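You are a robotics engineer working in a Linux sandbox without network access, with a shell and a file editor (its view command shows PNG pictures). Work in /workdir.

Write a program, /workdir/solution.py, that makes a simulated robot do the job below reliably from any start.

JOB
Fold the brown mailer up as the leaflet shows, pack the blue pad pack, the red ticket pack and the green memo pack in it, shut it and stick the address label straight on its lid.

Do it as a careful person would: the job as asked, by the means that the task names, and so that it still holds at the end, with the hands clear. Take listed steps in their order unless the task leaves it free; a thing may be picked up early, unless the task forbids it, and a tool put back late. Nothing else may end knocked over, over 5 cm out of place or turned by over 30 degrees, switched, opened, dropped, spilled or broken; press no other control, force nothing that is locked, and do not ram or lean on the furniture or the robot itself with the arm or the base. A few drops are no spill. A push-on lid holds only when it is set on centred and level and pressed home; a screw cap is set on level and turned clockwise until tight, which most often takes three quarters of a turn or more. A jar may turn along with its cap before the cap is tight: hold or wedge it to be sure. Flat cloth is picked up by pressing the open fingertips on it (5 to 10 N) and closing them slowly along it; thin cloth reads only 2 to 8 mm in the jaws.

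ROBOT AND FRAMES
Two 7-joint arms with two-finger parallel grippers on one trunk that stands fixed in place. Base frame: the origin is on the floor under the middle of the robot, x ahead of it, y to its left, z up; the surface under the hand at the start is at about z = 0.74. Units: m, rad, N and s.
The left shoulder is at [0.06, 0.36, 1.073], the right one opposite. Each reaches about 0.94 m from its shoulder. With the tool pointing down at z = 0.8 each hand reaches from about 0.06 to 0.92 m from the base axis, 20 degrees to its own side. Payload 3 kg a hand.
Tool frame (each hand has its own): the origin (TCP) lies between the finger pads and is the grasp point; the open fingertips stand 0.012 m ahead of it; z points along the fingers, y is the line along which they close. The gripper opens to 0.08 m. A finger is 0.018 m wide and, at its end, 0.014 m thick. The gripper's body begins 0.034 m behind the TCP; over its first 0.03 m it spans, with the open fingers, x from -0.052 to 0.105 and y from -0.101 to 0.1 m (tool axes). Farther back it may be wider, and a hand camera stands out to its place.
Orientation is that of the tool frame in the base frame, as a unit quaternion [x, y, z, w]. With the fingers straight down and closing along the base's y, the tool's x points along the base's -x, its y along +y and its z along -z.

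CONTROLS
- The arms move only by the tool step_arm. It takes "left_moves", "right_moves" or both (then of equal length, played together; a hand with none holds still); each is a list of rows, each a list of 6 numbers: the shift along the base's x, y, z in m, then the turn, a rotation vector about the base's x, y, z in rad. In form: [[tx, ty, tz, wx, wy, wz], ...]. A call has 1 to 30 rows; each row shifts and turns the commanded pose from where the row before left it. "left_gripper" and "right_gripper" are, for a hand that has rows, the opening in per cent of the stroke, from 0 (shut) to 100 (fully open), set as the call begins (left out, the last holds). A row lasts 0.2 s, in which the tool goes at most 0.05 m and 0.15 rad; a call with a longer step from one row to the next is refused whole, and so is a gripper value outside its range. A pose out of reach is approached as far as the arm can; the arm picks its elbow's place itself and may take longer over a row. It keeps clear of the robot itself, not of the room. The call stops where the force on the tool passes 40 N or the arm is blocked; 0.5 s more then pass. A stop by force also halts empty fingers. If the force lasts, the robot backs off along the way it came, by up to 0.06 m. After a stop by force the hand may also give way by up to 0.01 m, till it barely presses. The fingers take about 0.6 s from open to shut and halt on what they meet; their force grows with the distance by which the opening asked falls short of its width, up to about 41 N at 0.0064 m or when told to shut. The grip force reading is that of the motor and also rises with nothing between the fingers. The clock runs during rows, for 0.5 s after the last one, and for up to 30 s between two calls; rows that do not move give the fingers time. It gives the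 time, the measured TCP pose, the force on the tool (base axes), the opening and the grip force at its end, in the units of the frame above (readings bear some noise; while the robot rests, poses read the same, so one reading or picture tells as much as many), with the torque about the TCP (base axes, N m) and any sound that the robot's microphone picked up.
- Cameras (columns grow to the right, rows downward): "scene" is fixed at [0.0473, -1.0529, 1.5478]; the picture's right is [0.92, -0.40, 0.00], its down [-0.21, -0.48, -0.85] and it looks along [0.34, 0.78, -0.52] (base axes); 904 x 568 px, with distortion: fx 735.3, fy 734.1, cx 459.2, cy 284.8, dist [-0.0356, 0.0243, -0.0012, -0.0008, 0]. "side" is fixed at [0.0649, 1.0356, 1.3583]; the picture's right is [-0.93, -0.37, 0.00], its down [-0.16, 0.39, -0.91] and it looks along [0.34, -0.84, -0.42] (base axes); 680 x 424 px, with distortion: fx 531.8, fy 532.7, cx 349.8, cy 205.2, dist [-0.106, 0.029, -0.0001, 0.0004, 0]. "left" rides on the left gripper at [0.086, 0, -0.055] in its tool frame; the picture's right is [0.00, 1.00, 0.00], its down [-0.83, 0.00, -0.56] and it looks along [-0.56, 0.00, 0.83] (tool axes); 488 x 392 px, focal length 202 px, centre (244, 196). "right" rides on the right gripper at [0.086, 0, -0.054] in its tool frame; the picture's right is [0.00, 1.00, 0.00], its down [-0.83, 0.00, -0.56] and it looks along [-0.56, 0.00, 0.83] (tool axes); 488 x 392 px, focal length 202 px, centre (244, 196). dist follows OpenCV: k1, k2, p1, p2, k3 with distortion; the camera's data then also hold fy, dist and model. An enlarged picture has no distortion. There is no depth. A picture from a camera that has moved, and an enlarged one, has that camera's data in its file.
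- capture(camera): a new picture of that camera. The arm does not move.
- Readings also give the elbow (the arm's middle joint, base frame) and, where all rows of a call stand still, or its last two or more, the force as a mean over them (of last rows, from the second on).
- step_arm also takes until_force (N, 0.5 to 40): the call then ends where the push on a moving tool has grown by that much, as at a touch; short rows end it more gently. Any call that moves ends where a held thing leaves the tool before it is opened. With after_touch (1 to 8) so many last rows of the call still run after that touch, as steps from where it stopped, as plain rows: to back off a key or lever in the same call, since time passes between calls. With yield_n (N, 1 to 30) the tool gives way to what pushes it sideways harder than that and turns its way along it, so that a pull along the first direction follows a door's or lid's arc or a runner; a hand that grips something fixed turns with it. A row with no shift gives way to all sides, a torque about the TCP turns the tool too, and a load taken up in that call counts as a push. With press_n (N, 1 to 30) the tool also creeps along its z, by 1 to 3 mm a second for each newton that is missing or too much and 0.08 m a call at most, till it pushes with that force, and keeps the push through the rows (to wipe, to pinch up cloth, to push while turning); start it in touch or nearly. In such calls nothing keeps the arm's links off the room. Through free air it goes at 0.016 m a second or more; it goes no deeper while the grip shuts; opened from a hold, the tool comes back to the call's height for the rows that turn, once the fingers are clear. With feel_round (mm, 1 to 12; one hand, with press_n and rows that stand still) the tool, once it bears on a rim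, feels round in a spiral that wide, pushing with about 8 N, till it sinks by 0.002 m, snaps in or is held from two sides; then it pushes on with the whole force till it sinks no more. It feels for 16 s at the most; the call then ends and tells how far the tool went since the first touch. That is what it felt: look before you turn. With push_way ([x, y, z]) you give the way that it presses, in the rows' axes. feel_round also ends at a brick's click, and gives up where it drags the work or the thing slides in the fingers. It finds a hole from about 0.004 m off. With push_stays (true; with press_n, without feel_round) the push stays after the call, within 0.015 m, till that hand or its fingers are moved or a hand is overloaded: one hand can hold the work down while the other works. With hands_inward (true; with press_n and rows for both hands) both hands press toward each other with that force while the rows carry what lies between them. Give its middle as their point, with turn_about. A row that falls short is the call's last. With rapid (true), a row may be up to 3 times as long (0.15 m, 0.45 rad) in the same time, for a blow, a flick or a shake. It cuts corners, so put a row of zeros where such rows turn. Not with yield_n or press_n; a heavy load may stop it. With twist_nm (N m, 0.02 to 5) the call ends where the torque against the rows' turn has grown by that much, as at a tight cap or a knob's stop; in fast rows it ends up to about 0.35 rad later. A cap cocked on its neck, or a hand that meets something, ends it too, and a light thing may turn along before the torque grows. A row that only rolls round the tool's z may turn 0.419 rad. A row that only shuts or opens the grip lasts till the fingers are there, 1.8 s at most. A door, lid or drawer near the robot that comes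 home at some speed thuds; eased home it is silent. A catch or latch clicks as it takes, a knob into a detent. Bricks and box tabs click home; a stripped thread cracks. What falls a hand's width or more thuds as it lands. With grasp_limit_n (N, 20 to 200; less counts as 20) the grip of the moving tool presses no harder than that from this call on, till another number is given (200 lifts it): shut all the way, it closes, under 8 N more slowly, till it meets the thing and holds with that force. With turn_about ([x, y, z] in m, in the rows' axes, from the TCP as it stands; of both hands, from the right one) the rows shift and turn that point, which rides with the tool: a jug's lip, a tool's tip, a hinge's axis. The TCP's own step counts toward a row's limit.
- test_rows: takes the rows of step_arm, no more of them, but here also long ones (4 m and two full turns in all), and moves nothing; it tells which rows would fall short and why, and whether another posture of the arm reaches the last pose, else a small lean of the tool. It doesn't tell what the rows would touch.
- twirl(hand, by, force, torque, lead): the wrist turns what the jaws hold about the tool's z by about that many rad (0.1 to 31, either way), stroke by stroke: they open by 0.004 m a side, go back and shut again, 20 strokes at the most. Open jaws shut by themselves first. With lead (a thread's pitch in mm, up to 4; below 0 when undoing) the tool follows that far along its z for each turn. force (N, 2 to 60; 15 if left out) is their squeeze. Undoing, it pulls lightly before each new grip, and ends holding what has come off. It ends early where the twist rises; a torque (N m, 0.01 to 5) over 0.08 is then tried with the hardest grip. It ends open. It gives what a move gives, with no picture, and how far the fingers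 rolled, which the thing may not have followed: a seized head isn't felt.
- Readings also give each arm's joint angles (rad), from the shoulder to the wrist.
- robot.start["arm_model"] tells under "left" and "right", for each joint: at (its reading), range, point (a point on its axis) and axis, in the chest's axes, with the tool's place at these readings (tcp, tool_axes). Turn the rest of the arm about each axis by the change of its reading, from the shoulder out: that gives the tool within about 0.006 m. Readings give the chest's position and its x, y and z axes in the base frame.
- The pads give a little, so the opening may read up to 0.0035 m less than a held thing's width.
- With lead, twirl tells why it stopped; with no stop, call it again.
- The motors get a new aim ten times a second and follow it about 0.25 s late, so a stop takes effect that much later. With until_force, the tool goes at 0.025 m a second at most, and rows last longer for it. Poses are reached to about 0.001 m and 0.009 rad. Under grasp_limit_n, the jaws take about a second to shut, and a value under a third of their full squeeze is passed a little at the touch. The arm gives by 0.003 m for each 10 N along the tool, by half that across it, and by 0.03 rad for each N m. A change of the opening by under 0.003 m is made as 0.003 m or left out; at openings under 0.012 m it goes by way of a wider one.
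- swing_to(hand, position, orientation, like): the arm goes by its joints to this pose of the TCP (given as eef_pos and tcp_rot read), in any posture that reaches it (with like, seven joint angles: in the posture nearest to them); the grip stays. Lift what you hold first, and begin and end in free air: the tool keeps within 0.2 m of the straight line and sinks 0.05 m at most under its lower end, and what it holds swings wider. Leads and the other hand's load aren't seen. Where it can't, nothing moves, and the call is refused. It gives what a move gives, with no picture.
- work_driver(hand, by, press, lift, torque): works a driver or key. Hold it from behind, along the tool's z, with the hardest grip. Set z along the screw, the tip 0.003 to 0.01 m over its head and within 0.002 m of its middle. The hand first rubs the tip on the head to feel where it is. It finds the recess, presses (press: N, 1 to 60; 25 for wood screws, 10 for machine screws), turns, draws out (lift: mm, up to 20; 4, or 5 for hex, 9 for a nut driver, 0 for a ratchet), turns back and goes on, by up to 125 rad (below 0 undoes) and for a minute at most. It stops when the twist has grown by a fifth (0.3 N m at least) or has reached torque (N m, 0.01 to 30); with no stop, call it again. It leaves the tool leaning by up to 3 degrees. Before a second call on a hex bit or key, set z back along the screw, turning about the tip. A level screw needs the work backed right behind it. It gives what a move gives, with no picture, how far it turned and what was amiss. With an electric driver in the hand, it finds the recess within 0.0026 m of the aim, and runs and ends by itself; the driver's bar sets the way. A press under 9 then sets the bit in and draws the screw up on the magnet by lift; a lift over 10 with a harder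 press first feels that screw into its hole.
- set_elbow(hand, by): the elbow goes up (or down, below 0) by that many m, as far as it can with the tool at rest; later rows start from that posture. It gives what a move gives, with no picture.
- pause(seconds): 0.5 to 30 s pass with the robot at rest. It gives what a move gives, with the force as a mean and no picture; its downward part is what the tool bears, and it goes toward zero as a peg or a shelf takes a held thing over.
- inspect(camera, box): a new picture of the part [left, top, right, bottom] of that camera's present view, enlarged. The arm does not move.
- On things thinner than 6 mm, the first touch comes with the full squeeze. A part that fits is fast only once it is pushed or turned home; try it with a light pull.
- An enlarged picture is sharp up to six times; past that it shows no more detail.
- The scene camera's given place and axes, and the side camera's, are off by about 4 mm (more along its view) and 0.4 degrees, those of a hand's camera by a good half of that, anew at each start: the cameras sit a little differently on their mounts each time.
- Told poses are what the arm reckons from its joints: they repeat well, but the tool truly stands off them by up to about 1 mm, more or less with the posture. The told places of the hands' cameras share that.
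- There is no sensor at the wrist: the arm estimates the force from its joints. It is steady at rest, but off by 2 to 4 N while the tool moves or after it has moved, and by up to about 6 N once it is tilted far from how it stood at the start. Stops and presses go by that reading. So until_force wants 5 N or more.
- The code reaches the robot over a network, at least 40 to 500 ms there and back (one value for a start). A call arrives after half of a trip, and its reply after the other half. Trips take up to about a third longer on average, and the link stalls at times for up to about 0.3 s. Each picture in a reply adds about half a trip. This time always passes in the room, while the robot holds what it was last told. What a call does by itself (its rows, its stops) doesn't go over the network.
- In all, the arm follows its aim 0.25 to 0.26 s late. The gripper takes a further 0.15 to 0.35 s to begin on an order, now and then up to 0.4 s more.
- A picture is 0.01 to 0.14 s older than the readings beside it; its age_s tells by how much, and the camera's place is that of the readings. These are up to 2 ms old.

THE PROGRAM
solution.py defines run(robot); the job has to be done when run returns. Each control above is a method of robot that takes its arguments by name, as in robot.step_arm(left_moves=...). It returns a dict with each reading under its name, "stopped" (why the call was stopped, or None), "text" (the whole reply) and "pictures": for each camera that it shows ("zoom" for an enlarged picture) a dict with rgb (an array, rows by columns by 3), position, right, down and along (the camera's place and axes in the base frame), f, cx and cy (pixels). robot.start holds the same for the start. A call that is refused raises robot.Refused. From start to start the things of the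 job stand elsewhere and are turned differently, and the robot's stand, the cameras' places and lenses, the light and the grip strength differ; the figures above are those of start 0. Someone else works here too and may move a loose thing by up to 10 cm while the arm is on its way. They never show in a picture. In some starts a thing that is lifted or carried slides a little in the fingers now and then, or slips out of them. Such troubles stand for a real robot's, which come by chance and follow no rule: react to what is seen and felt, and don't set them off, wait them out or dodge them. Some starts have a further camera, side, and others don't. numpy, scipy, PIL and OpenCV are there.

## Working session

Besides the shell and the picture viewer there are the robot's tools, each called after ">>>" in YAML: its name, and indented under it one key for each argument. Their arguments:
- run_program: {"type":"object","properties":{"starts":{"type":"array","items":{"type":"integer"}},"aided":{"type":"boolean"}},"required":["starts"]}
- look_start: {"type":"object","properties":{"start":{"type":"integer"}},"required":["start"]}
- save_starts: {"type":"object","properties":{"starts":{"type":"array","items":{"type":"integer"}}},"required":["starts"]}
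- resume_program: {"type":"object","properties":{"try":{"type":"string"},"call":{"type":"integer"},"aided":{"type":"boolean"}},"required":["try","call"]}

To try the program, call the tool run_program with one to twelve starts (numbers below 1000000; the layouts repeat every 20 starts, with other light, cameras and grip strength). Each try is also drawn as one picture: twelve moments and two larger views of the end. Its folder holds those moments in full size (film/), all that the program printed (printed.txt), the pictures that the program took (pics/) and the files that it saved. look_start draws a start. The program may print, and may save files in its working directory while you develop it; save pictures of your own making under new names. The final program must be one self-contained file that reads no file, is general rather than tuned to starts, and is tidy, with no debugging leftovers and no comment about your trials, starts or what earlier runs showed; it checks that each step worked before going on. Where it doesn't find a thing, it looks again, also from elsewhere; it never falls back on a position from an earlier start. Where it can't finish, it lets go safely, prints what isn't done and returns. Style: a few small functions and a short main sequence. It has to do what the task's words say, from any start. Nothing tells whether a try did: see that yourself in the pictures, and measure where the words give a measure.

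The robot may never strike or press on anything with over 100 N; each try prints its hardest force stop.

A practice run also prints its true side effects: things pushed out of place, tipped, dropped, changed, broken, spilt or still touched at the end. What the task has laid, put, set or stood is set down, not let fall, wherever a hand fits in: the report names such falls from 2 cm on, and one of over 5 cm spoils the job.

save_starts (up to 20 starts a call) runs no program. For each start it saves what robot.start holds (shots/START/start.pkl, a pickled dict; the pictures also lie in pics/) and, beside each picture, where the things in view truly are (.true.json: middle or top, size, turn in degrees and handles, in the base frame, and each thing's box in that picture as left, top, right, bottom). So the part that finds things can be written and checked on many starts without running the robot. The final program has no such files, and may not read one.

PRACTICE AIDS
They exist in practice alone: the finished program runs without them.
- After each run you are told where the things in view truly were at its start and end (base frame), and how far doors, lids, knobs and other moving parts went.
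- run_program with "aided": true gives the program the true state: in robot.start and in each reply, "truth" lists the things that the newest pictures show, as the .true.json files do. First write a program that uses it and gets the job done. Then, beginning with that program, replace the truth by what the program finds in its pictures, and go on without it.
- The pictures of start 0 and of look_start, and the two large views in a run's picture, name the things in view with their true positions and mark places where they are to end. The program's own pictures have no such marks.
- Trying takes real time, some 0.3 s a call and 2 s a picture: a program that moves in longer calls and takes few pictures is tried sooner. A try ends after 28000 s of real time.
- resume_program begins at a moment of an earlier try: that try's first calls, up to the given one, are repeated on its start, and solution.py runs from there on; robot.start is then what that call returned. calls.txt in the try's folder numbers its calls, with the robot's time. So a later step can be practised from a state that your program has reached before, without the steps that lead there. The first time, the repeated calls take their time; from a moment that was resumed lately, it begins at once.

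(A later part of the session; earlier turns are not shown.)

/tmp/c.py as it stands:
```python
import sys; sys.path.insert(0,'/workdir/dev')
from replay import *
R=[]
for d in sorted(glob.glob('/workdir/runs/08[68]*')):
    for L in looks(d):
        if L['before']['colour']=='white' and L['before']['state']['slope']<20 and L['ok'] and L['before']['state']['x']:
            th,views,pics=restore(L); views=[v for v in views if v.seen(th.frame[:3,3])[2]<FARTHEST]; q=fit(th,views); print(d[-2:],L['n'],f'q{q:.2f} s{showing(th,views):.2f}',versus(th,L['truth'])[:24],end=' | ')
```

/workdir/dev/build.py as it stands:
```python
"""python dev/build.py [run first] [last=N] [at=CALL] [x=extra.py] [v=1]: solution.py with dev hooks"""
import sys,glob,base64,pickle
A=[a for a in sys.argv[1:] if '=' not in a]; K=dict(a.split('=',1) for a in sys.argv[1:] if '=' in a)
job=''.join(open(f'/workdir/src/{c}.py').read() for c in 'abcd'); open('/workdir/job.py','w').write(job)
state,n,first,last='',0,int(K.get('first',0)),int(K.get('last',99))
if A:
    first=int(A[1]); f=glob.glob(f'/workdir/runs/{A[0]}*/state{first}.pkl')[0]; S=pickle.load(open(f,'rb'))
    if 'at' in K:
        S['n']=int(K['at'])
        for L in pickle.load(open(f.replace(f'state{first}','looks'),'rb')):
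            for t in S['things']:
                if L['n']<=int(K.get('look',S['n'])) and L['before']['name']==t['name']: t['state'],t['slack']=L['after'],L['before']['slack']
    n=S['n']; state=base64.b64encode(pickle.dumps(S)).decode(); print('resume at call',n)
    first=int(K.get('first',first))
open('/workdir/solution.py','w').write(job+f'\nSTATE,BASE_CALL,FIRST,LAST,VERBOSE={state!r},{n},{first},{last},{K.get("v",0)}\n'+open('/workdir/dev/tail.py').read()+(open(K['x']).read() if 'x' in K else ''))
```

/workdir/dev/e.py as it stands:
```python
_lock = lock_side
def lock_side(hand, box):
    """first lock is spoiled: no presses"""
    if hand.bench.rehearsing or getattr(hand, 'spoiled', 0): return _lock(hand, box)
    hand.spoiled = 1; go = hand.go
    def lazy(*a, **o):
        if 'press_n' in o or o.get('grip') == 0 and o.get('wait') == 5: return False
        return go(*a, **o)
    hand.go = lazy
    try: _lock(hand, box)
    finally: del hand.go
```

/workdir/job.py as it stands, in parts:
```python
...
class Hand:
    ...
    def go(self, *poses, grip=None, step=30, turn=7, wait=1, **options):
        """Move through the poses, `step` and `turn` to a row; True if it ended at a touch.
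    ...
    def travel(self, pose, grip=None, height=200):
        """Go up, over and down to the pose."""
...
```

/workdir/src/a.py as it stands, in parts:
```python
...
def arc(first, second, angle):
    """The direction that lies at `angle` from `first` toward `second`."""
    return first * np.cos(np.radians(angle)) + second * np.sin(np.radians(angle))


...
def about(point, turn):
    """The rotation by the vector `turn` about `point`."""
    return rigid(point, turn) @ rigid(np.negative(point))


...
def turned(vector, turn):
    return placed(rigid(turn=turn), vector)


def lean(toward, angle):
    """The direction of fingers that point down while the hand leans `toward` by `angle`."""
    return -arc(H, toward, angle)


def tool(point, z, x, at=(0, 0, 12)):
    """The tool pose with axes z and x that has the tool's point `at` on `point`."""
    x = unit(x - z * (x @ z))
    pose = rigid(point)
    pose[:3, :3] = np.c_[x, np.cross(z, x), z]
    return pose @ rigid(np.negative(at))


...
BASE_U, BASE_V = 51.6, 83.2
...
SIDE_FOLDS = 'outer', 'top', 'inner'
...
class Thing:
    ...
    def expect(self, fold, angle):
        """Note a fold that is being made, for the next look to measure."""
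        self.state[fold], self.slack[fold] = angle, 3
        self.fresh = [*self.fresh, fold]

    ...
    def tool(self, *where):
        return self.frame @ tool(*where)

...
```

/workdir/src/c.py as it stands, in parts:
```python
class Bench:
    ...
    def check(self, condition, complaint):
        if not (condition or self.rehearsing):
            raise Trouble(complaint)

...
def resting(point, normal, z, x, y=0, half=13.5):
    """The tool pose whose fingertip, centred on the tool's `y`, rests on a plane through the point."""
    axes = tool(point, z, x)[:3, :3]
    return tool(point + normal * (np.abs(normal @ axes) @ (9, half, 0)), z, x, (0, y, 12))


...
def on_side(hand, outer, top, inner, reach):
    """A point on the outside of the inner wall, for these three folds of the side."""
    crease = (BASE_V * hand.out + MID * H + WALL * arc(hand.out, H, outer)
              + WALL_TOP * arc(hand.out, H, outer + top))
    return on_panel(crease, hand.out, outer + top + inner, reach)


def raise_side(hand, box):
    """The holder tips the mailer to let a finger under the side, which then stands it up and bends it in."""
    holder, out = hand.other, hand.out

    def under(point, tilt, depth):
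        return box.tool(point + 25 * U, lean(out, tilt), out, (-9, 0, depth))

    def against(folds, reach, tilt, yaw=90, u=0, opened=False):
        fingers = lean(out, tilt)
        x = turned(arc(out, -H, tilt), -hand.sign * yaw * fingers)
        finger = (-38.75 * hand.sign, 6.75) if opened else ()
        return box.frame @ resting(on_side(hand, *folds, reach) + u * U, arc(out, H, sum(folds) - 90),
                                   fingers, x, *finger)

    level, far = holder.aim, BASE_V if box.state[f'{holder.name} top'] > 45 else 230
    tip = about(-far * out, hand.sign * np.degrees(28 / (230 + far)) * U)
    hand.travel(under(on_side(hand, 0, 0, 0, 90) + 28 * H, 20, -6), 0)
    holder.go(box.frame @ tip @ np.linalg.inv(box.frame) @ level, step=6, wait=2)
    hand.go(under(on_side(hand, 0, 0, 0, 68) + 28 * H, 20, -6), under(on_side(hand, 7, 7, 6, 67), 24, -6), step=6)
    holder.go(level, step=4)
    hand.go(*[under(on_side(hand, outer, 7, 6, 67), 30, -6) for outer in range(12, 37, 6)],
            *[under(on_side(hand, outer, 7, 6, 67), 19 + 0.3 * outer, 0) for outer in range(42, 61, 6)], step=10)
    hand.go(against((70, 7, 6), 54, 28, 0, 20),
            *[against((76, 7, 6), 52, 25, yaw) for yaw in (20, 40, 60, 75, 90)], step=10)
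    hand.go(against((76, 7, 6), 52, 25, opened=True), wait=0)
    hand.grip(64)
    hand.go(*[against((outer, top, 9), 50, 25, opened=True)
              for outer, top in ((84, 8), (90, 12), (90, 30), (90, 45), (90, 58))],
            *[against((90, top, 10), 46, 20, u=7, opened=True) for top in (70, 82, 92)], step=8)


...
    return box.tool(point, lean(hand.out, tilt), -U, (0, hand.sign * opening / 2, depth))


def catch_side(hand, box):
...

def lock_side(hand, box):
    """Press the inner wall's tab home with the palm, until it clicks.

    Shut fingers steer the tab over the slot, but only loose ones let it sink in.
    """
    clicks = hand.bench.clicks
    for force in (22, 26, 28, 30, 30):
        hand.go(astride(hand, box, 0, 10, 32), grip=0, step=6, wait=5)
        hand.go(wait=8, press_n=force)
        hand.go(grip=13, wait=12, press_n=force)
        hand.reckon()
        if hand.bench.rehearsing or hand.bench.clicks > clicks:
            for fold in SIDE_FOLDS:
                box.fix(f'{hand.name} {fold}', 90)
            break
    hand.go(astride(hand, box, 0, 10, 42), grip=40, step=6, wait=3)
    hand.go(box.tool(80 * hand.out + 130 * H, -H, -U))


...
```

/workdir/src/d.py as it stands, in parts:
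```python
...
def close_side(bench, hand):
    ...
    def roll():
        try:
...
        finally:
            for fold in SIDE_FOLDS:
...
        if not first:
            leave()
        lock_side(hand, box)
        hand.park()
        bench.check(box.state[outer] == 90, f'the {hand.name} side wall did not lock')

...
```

>>> resume_program:
  try: "090_start35"
  call: 145
  aided: true

```text
start 35: the program ran to its end; ended at 611 s after 127 calls; force stops 0; side effects: none; picture: runs/093_start35/film.png
truly, at the start (base frame, m): brown mailer middle [0.445, -0.061, 0.741], turned -69.0 degrees; blue pad pack middle [0.685, 0.262, 0.748], turned -55.0 degrees; brown mailer inside top [0.449, -0.059, 0.743], turned -69.0 degrees; red ticket pack middle [0.642, 0.143, 0.748], turned -6.0 degrees; green memo pack middle [0.424, 0.239, 0.748], turned 132.0 degrees; address label middle [0.626, -0.341, 0.816], turned -85.0 degrees; brown mailer left lid wing middle [0.571, 0.092, 0.741], turned to 0.0 degrees (shut 90.0, open 0.0); brown mailer left inner wall middle [0.376, 0.122, 0.741], turned to -0.0 degrees (shut 90.0, open 0.0); brown mailer left back ear middle [0.489, 0.066, 0.741], turned to 0.0 degrees (shut 90.0, open 0.0); brown mailer right inner wall middle [0.515, -0.243, 0.741], turned to -0.0 degrees (shut 90.0, open 0.0); brown mailer left wall top middle [0.389, 0.087, 0.741], turned to -0.0 degrees (shut 90.0, open 0.0); label feeder middle [0.679, -0.336, 0.777], turned -85.0 degrees; brown mailer right wall top middle [0.502, -0.208, 0.741], turned to -0.0 degrees (shut 90.0, open 0.0); brown mailer right outer wall middle [0.488, -0.172, 0.741], turned to -0.0 degrees (shut 90.0, open 0.0); brown mailer left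 outer wall middle [0.403, 0.051, 0.741], turned to -0.0 degrees (shut 90.0, open 0.0); brown mailer right back ear middle [0.562, -0.126, 0.741], turned to 0.0 degrees (shut 90.0, open 0.0)
truly, at the end (base frame, m): brown mailer middle [0.523, -0.02, 0.741], turned -90.0 degrees; blue pad pack middle [0.685, 0.262, 0.748], turned -55.0 degrees; brown mailer inside top [0.527, -0.02, 0.743], turned -90.0 degrees; red ticket pack middle [0.54, 0.301, 0.748], turned -1.0 degrees; green memo pack middle [0.42, 0.301, 0.748], turned -180.0 degrees; address label middle [0.626, -0.341, 0.816], turned -85.0 degrees; brown mailer left wall top middle [0.522, 0.107, 0.8], turned to 52.0 degrees (shut 90.0, open 0.0); brown mailer left lid wing middle [0.597, 0.078, 0.859], turned to -0.2 degrees (shut 90.0, open 0.0); brown mailer right lid wing middle [0.598, -0.118, 0.859], turned to 0.0 degrees (shut 90.0, open 0.0); brown mailer left inner wall middle [0.522, 0.073, 0.814], turned to 59.6 degrees (shut 90.0, open 0.0); brown mailer right inner wall middle [0.524, -0.216, 0.742], turned to 0.3 degrees (shut 90.0, open 0.0); brown mailer right front ear middle [0.467, -0.123, 0.775], turned to -0.7 degrees (shut 90.0, open 0.0); brown mailer right wall top middle [0.524, -0.178, 0.742], turned to -0.2 degrees (shut 90.0, open 0.0); brown mailer left outer wall middle [0.522, 0.085, 0.769], turned to 51.2 degrees (shut 90.0, open 0.0); brown mailer left front ear middle [0.489, 0.06, 0.778], turned to 89.1 degrees (shut 90.0, open 0.0); label feeder middle [0.679, -0.336, 0.777], turned -85.0 degrees
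truly, parts that move: brown mailer left lid wing turns from 90 (shut) to 0 (open) degrees: 0 at the start, -0.2 to 0.3 on the way, -0.2 at the end; brown mailer left inner wall turns from 90 (shut) to 0 (open) degrees: -0 at the start, -0 to 110.7 on the way, 59.6 at the end; brown mailer left back ear turns from 90 (shut) to 0 (open) degrees: 0 at the start, -7.2 to 151.7 on the way, 87 at the end; brown mailer right inner wall turns from 90 (shut) to 0 (open) degrees: -0 at the start, -0 to 0.3 on the way, 0.3 at the end; brown mailer left wall top turns from 90 (shut) to 0 (open) degrees: -0 at the start, -0 to 91.7 on the way, 52 at the end; brown mailer right wall top turns from 90 (shut) to 0 (open) degrees: -0 at the start, -0.3 to -0 on the way, -0.2 at the end; brown mailer right outer wall turns from 90 (shut) to 0 (open) degrees: -0 at the start, -0 to 2.8 on the way, 0.1 at the end; brown mailer left outer wall turns from 90 (shut) to 0 (open) degrees: -0 at the start, -0 to 90.3 on the way, 51.2 at the end
   #198 bend_side stopped in row 4 (left hand): the held thing left the tool; the commanded pose is now the  []
   #200 bend_side stopped in row 5 (left hand): the held thing left the tool; the commanded pose is now the  []
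close the left side: the left side wall did not lock
close the left side: the left side wall has sprung back
close the left side: the left side wall has sprung back
close the left side: the left side wall has sprung back
close the left side: the left side wall has sprung back
NOT DONE
```

```bash
cd /workdir && export OMP_NUM_THREADS=1 OPENBLAS_NUM_THREADS=1 && python - <<'E'
import sys,re; sys.path.insert(0,'dev'); from sub import sub
s=open('src/c.py').read()
i,j=s.index("def against_side("),s.index("def lock_side(")
s=s[:i]+'''def raise_side(hand, box):
    """The holder tips the mailer to let a finger under the side, which then stands it up and bends it in."""
    holder, out = hand.other, hand.out

    def under(point, tilt, depth):
        return box.tool(point + 25 * U, lean(out, tilt), out, (-9, 0, depth))

    def against(folds, reach, tilt, yaw=90, u=0, opened=False):
        fingers = lean(out, tilt)
        x = turned(arc(out, -H, tilt), -hand.sign * yaw * fingers)
        finger = (-38.75 * hand.sign, 6.75) if opened else ()
        return box.frame @ resting(on_side(hand, *folds, reach) + u * U, arc(out, H, sum(folds) - 90),
                                   fingers, x, *finger)

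    level, far = holder.aim, BASE_V if box.state[f'{holder.name} top'] > 45 else 230
    tip = about(-far * out, hand.sign * np.degrees(28 / (230 + far)) * U)
    hand.travel(under(on_side(hand, 0, 0, 0, 90) + 28 * H, 20, -6), 0)
    holder.go(box.frame @ tip @ np.linalg.inv(box.frame) @ level, step=6, wait=2)
    hand.go(under(on_side(hand, 0, 0, 0, 68) + 28 * H, 20, -6), under(on_side(hand, 7, 7, 6, 67), 24, -6), step=6)
    holder.go(level, step=4)
    hand.go(*[under(on_side(hand, outer, 7, 6, 67), 30, -6) for outer in range(12, 37, 6)],
            *[under(on_side(hand, outer, 7, 6, 67), 19 + 0.3 * outer, 0) for outer in range(42, 61, 6)], step=10)
    hand.go(against((70, 7, 6), 54, 28, 0, 20),
            *[against((76, 7, 6), 52, 25, yaw) for yaw in (20, 40, 60, 75, 90)], step=10)
    hand.go(against((76, 7, 6), 52, 25, opened=True), wait=0)
    hand.grip(64)
    hand.go(*[against((outer, top, 9), 50, 25, opened=True)
              for outer, top in ((84, 8), (90, 12), (90, 30), (90, 45), (90, 58))],
            *[against((90, top, 10), 46, 20, u=7, opened=True) for top in (70, 82, 92)], step=8)


def astride(hand, box, tilt, opening, height, depth=12, off=0):
    """One finger on each side of the side wall, the outer one `off` from it."""
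    point = 7 * U + (85 + off) * hand.out + height * H
    return box.tool(point, lean(hand.out, tilt), -U, (0, hand.sign * opening / 2, depth))


def catch_side(hand, box):
    """Push a side wall that has sprung back upright again."""
    hand.travel(astride(hand, box, 35, 64, 70, off=58), 64)
    hand.go(astride(hand, box, 35, 64, 46, off=48), astride(hand, box, 35, 64, 52), step=6)


def squeeze_side(hand, box):
    """Bend the inner wall down between the closing fingers."""
    for top, inner, tilt in ((105, 12, 12), (108, 25, 5), (108, 38, -3)):
        point = on_side(hand, 90, top, inner, 40)
        opening = (85 - point @ hand.out) / np.cos(np.radians(tilt))
        hand.go(box.tool(point + 7 * U, lean(hand.out, tilt), -U, (0, -hand.sign * opening / 2, 12)), step=6)
        hand.grip(opening)
    hand.go(astride(hand, box, -13, 34, 50, -6), step=6)
    for opening, grip in ((28, 28), (22, 22), (19, 0)):
        hand.go(astride(hand, box, -13, opening, 50, -6), grip=grip, step=2, wait=3)


'''+s[j:]
s=s.replace("0, 10, 32, 12)","0, 10, 32)").replace("0, 10, 42, 12)","0, 10, 42)")
open('src/c.py','w').write(s)
sub('d',"""            if box.state[outer] < 25:
                raise_side(hand, box)
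                bend_side(hand, box)
            else:
                straddle_side(hand, box)
        finally:
            for fold in SIDE_FOLDS:
                box.expect(f'{hand.name} {fold}', 80)
""","""            (raise_side if box.state[outer] < 25 else catch_side)(hand, box)
        finally:
            for fold in SIDE_FOLDS:
                box.expect(f'{hand.name} {fold}', 55)
        squeeze_side(hand, box)
""")
sub('d',"""        bench.check(not 25 <= box.state[outer] < 78, f'the {hand.name} side wall has sprung back')
""","")
E
python dev/build.py 090_start35 4 last=6 x=dev/e.py
```

```text
resume at call 145
```

>>> resume_program:
  try: "090_start35"
  call: 145
  aided: true

```text
start 35: the program ran to its end; ended at 819 s after 196 calls; force stops 0; side effects: none; picture: runs/094_start35/film.png
truly, at the start (base frame, m): brown mailer middle [0.445, -0.061, 0.741], turned -69.0 degrees; blue pad pack middle [0.685, 0.262, 0.748], turned -55.0 degrees; brown mailer inside top [0.449, -0.059, 0.743], turned -69.0 degrees; red ticket pack middle [0.642, 0.143, 0.748], turned -6.0 degrees; green memo pack middle [0.424, 0.239, 0.748], turned 132.0 degrees; address label middle [0.626, -0.341, 0.816], turned -85.0 degrees; brown mailer left lid wing middle [0.571, 0.092, 0.741], turned to 0.0 degrees (shut 90.0, open 0.0); brown mailer left inner wall middle [0.376, 0.122, 0.741], turned to -0.0 degrees (shut 90.0, open 0.0); brown mailer left back ear middle [0.489, 0.066, 0.741], turned to 0.0 degrees (shut 90.0, open 0.0); brown mailer right inner wall middle [0.515, -0.243, 0.741], turned to -0.0 degrees (shut 90.0, open 0.0); brown mailer left wall top middle [0.389, 0.087, 0.741], turned to -0.0 degrees (shut 90.0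, open 0.0); label feeder middle [0.679, -0.336, 0.777], turned -85.0 degrees; brown mailer right wall top middle [0.502, -0.208, 0.741], turned to -0.0 degrees (shut 90.0, open 0.0); brown mailer right outer wall middle [0.488, -0.172, 0.741], turned to -0.0 degrees (shut 90.0, open 0.0); brown mailer left outer wall middle [0.403, 0.051, 0.741], turned to -0.0 degrees (shut 90.0, open 0.0); brown mailer right back ear middle [0.562, -0.126, 0.741], turned to 0.0 degrees (shut 90.0, open 0.0)
truly, at the end (base frame, m): brown mailer middle [0.52, 0.062, 0.741], turned -98.0 degrees; blue pad pack middle [0.685, 0.262, 0.748], turned -55.0 degrees; brown mailer inside top [0.524, 0.061, 0.743], turned -98.0 degrees; red ticket pack middle [0.54, 0.301, 0.748], turned -1.0 degrees; green memo pack middle [0.42, 0.301, 0.748], turned -180.0 degrees; address label middle [0.626, -0.341, 0.816], turned -85.0 degrees; brown mailer right lid wing middle [0.608, -0.049, 0.85], turned to -0.0 degrees (shut 90.0, open 0.0); brown mailer right wall top middle [0.509, -0.018, 0.813], turned to 89.4 degrees (shut 90.0, open 0.0); brown mailer left wall top middle [0.531, 0.141, 0.813], turned to 89.4 degrees (shut 90.0, open 0.0); brown mailer left lid wing middle [0.614, 0.136, 0.86], turned to 56.8 degrees (shut 90.0, open 0.0); brown mailer right outer wall middle [0.509, -0.021, 0.777], turned to 89.6 degrees (shut 90.0, open 0.0); brown mailer right front ear middle [0.481, -0.014, 0.775], turned to 89.5 degrees (shut 90.0, open 0.0); brown mailer right back ear middle [0.554, -0.024, 0.782], turned to 89.3 degrees (shut 90.0, open 0.0); brown mailer right inner wall middle [0.51, -0.014, 0.778], turned to 90.0 degrees (shut 90.0, open 0.0); brown mailer left front ear middle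 [0.503, 0.145, 0.775], turned to 89.5 degrees (shut 90.0, open 0.0); brown mailer left outer wall middle [0.531, 0.145, 0.777], turned to 89.6 degrees (shut 90.0, open 0.0)
truly, parts that move: brown mailer left lid wing turns from 90 (shut) to 0 (open) degrees: 0 at the start, -0.1 to 115.9 on the way, 56.8 at the end; brown mailer left inner wall turns from 90 (shut) to 0 (open) degrees: -0 at the start, -0 to 111.2 on the way, 90 at the end; brown mailer left back ear turns from 90 (shut) to 0 (open) degrees: 0 at the start, -7.2 to 150.3 on the way, 89.3 at the end; brown mailer right inner wall turns from 90 (shut) to 0 (open) degrees: -0 at the start, -0 to 118.8 on the way, 90 at the end; brown mailer left wall top turns from 90 (shut) to 0 (open) degrees: -0 at the start, -0 to 91.6 on the way, 89.4 at the end; brown mailer right wall top turns from 90 (shut) to 0 (open) degrees: -0 at the start, -0.3 to 90.3 on the way, 89.4 at the end; brown mailer right outer wall turns from 90 (shut) to 0 (open) degrees: -0 at the start, -0 to 90.4 on the way, 89.6 at the end; brown mailer left outer wall turns from 90 (shut) to 0 (open) degrees: -0 at the start, -0 to 90.3 on the way, 89.6 at the end
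   #197 squeeze_side stopped in row 4 (left hand): the held thing left the tool; the commanded pose is now the  []
close the left side: the left side wall did not lock
   #295 squeeze_side stopped in row 5 (right hand): the held thing left the tool; the commanded pose is now the []
close the right side: the right side wall did not lock
END #341 819s cpu 24
```

View /workdir/runs/094_start35/film.png

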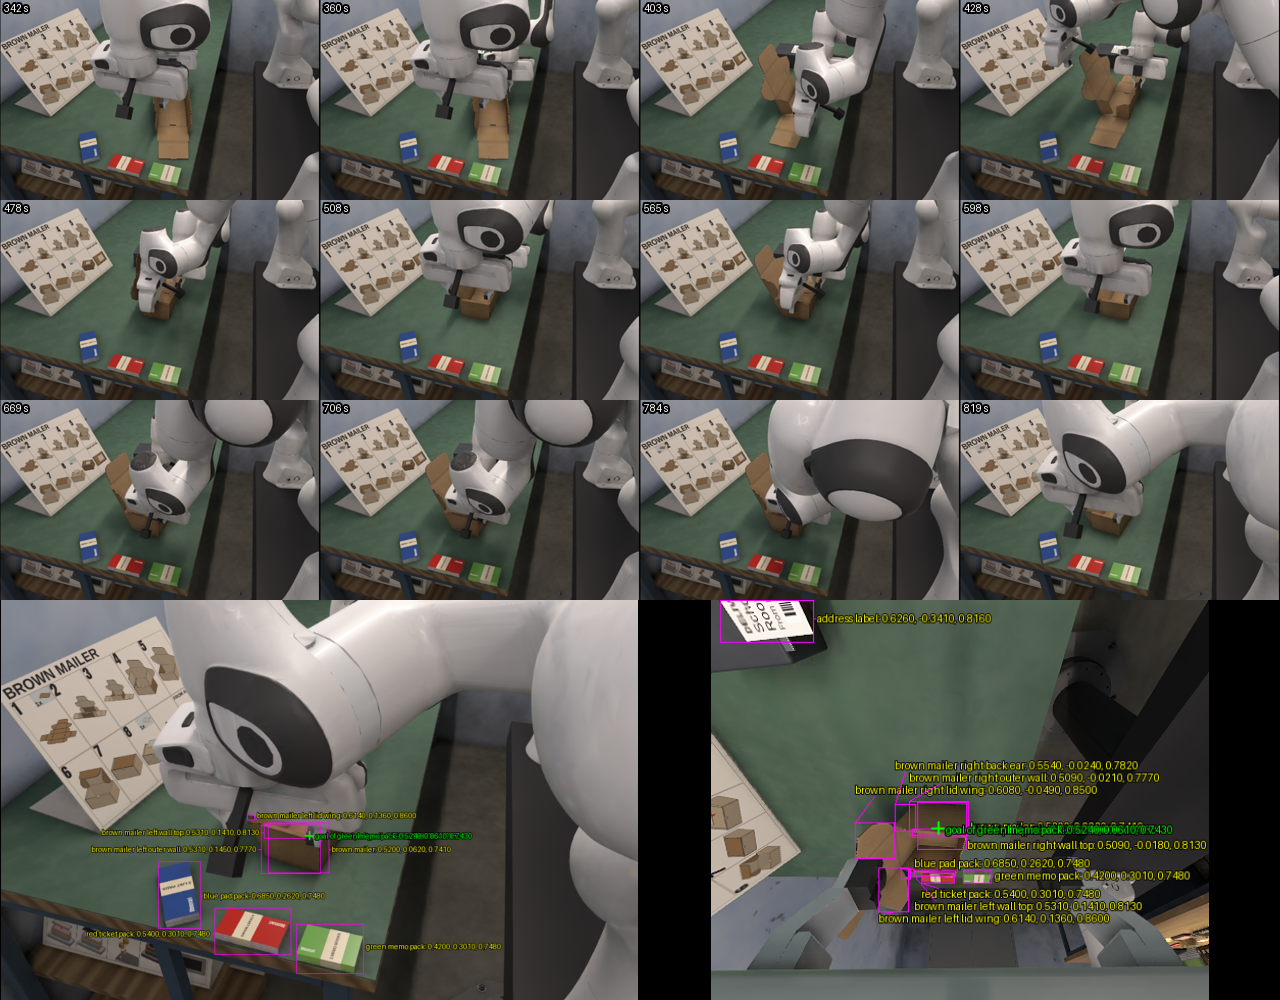

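```bash
cd /workdir && grep -v " blue\| red\| green" runs/094_start35/log.txt | cut -c1-170 | tail -24
```

```text
 #176 420s crease brown [521.5 -20.7  -0.1] q0.98 s0.64 err[-0.5 -1.7 -0.1] lfe=90/89 rbe=0/-7
   #197 squeeze_side stopped in row 4 (left hand): the held thing left the tool; the commanded pose is now the  []
close the left side: the left side wall did not lock
 #208 500s locate_all brown [522.  -20.9   0.2] q0.71 s0.71 err[-0.  -0.9  0.2] back=77/84 tuck=0/9 louter=96/90 ltop=44/70 linner=55/109 rbe=0/-7
  place [522. -20.   0.]
 #211 508s hold_front brown [521.6 -20.6  -0.1] q0.88 s0.75 err[-0.4 -0.6 -0.1] tuck=0/9 louter=96/90 ltop=44/70 linner=55/109 rbe=0/-7
 #218 518s action brown [522.3 -21.1  -0.4] q0.94 s0.73 err[-0.7 -1.1 -0.4] linner=55/108 rbe=0/-7
   #237 lock_side  ['heard: click']
== 5 close the right side #244 592s cpu 12
 #246 592s locate_all brown [522.7 -20.8   0.2] q0.75 s0.55 err[-0.3 -0.8  0.2] back=83/64 lwing=0/57 rbe=0/-7
  place [522.   64.   -7.5]
 #250 602s hold_front brown [522.4 -21.3   0.2] q0.90 s0.70 err[-0.6 -1.3  0.2] lwing=0/57
 #257 614s action brown [522.4  63.9  -7.3] q0.93 s0.66 err[-0.6 -2.1 -0.3] lwing=0/57
 #269 650s crease brown [522.4  63.7  -7.5] q1.00 s0.57 err[-0.6 -2.3 -0.5] back=67/65 lwing=0/57 rbe=85
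 #276 673s crease brown [522.2  63.8  -7.7] q1.00 s0.57 err[ 0.2 -2.2  0.3] lwing=0/57 rfe=90/89
   #295 squeeze_side stopped in row 5 (right hand): the held thing left the tool; the commanded pose is now the []
close the right side: the right side wall did not lock
 #305 734s locate_all brown [519.6  63.4  -3. ] q0.97 s0.62 err[ 0.6 -1.6  0. ] tuck=0/9 lwing=0/57 router=53/51 rtop=43/51 rinner=68/64
  place [522.   64.   -7.5]
 #309 748s hold_front brown [519.2  63.1  -2.9] q0.97 s0.55 err[ 0.2 -1.9  0.1] lwing=0/57 rtop=42/51
 #316 760s action brown [521.7  63.8  -7.4] q1.00 s0.54 err[-0.3 -2.2 -0.4] lwing=0/57
   #336 lock_side right F [ 0.7  3.3 18.5]
   #338 lock_side  ['heard: click']
END #341 819s cpu 24
```

```bash
cd /workdir && ls && wc -l src/*.py && cat dev/build.py
```

```text
dev
job.py
mk.sh
pics
runs
shots
simf.sh
solution.py
src
start0
  462 src/a.py
  293 src/b.py
  724 src/c.py
  335 src/d.py
 1814 total
"""python dev/build.py [run first] [last=N] [at=CALL] [x=extra.py] [v=1]: solution.py with dev hooks"""
import sys,glob,base64,pickle
A=[a for a in sys.argv[1:] if '=' not in a]; K=dict(a.split('=',1) for a in sys.argv[1:] if '=' in a)
job=''.join(open(f'/workdir/src/{c}.py').read() for c in 'abcd'); open('/workdir/job.py','w').write(job)
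state,n,first,last='',0,int(K.get('first',0)),int(K.get('last',99))
if A:
    first=int(A[1]); f=glob.glob(f'/workdir/runs/{A[0]}*/state{first}.pkl')[0]; S=pickle.load(open(f,'rb'))
    if 'at' in K:
        S['n']=int(K['at'])
        for L in pickle.load(open(f.replace(f'state{first}','looks'),'rb')):
            for t in S['things']:
                if L['n']<=int(K.get('look',S['n'])) and L['before']['name']==t['name']: t['state'],t['slack']=L['after'],L['before']['slack']
    n=S['n']; state=base64.b64encode(pickle.dumps(S)).decode(); print('resume at call',n)
    first=int(K.get('first',first))
open('/workdir/solution.py','w').write(job+f'\nSTATE,BASE_CALL,FIRST,LAST,VERBOSE={state!r},{n},{first},{last},{K.get("v",0)}\n'+open('/workdir/dev/tail.py').read()+(open(K['x']).read() if 'x' in K else ''))
run042: FULL BOX formed (resume 042 end; box .452,.048 yaw 0). 2nd roll works without holder from the squeeze on
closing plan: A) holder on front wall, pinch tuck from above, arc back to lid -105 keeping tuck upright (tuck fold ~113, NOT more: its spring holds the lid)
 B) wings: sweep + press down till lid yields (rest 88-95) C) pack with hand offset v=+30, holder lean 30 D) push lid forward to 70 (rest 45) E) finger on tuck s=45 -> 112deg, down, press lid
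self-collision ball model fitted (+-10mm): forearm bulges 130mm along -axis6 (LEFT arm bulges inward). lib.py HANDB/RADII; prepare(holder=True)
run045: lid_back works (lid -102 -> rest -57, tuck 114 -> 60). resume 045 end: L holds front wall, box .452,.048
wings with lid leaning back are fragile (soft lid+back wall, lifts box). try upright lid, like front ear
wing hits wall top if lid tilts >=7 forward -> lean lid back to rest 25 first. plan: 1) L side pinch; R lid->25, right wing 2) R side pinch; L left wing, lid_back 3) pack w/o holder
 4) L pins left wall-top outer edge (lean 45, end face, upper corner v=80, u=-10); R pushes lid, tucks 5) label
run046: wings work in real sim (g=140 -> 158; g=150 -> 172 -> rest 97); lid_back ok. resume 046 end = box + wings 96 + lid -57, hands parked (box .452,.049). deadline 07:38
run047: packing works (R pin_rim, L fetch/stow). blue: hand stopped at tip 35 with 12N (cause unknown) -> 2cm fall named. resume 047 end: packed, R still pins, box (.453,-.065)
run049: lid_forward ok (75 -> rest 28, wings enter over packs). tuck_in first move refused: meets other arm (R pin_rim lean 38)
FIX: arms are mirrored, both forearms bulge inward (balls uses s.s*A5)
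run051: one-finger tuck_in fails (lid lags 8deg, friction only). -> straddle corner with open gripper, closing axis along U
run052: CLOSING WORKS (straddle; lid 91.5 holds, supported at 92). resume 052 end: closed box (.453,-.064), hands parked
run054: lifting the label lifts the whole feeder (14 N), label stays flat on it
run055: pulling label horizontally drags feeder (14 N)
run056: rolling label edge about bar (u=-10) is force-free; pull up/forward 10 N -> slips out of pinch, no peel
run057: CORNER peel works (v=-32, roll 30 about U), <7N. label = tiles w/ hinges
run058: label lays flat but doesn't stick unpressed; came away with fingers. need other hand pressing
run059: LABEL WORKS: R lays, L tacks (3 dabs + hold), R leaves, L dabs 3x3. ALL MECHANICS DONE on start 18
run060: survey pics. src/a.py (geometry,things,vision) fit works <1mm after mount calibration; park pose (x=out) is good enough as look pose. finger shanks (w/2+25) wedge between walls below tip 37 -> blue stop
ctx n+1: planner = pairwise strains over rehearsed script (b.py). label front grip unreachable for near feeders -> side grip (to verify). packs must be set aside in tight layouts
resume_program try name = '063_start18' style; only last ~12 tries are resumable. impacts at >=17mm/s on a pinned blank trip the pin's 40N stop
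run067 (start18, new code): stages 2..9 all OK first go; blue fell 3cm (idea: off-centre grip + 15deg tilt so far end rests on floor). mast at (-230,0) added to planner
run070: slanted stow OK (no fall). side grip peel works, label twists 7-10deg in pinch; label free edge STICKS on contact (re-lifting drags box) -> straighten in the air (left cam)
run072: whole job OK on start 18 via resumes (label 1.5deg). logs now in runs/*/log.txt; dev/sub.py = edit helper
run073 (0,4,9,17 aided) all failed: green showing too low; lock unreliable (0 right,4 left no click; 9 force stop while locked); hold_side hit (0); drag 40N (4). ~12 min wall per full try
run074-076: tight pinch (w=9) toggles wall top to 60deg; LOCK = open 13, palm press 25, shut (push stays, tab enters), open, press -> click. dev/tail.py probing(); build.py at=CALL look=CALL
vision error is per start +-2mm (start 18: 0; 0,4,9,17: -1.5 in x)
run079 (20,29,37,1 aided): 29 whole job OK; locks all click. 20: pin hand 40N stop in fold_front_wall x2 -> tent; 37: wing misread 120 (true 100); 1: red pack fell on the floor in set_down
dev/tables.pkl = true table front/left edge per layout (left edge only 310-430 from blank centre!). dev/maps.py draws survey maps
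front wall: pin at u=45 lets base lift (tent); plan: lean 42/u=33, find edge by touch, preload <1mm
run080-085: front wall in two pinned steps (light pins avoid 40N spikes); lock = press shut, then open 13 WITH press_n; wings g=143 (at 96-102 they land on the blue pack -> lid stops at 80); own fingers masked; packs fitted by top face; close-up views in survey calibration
```

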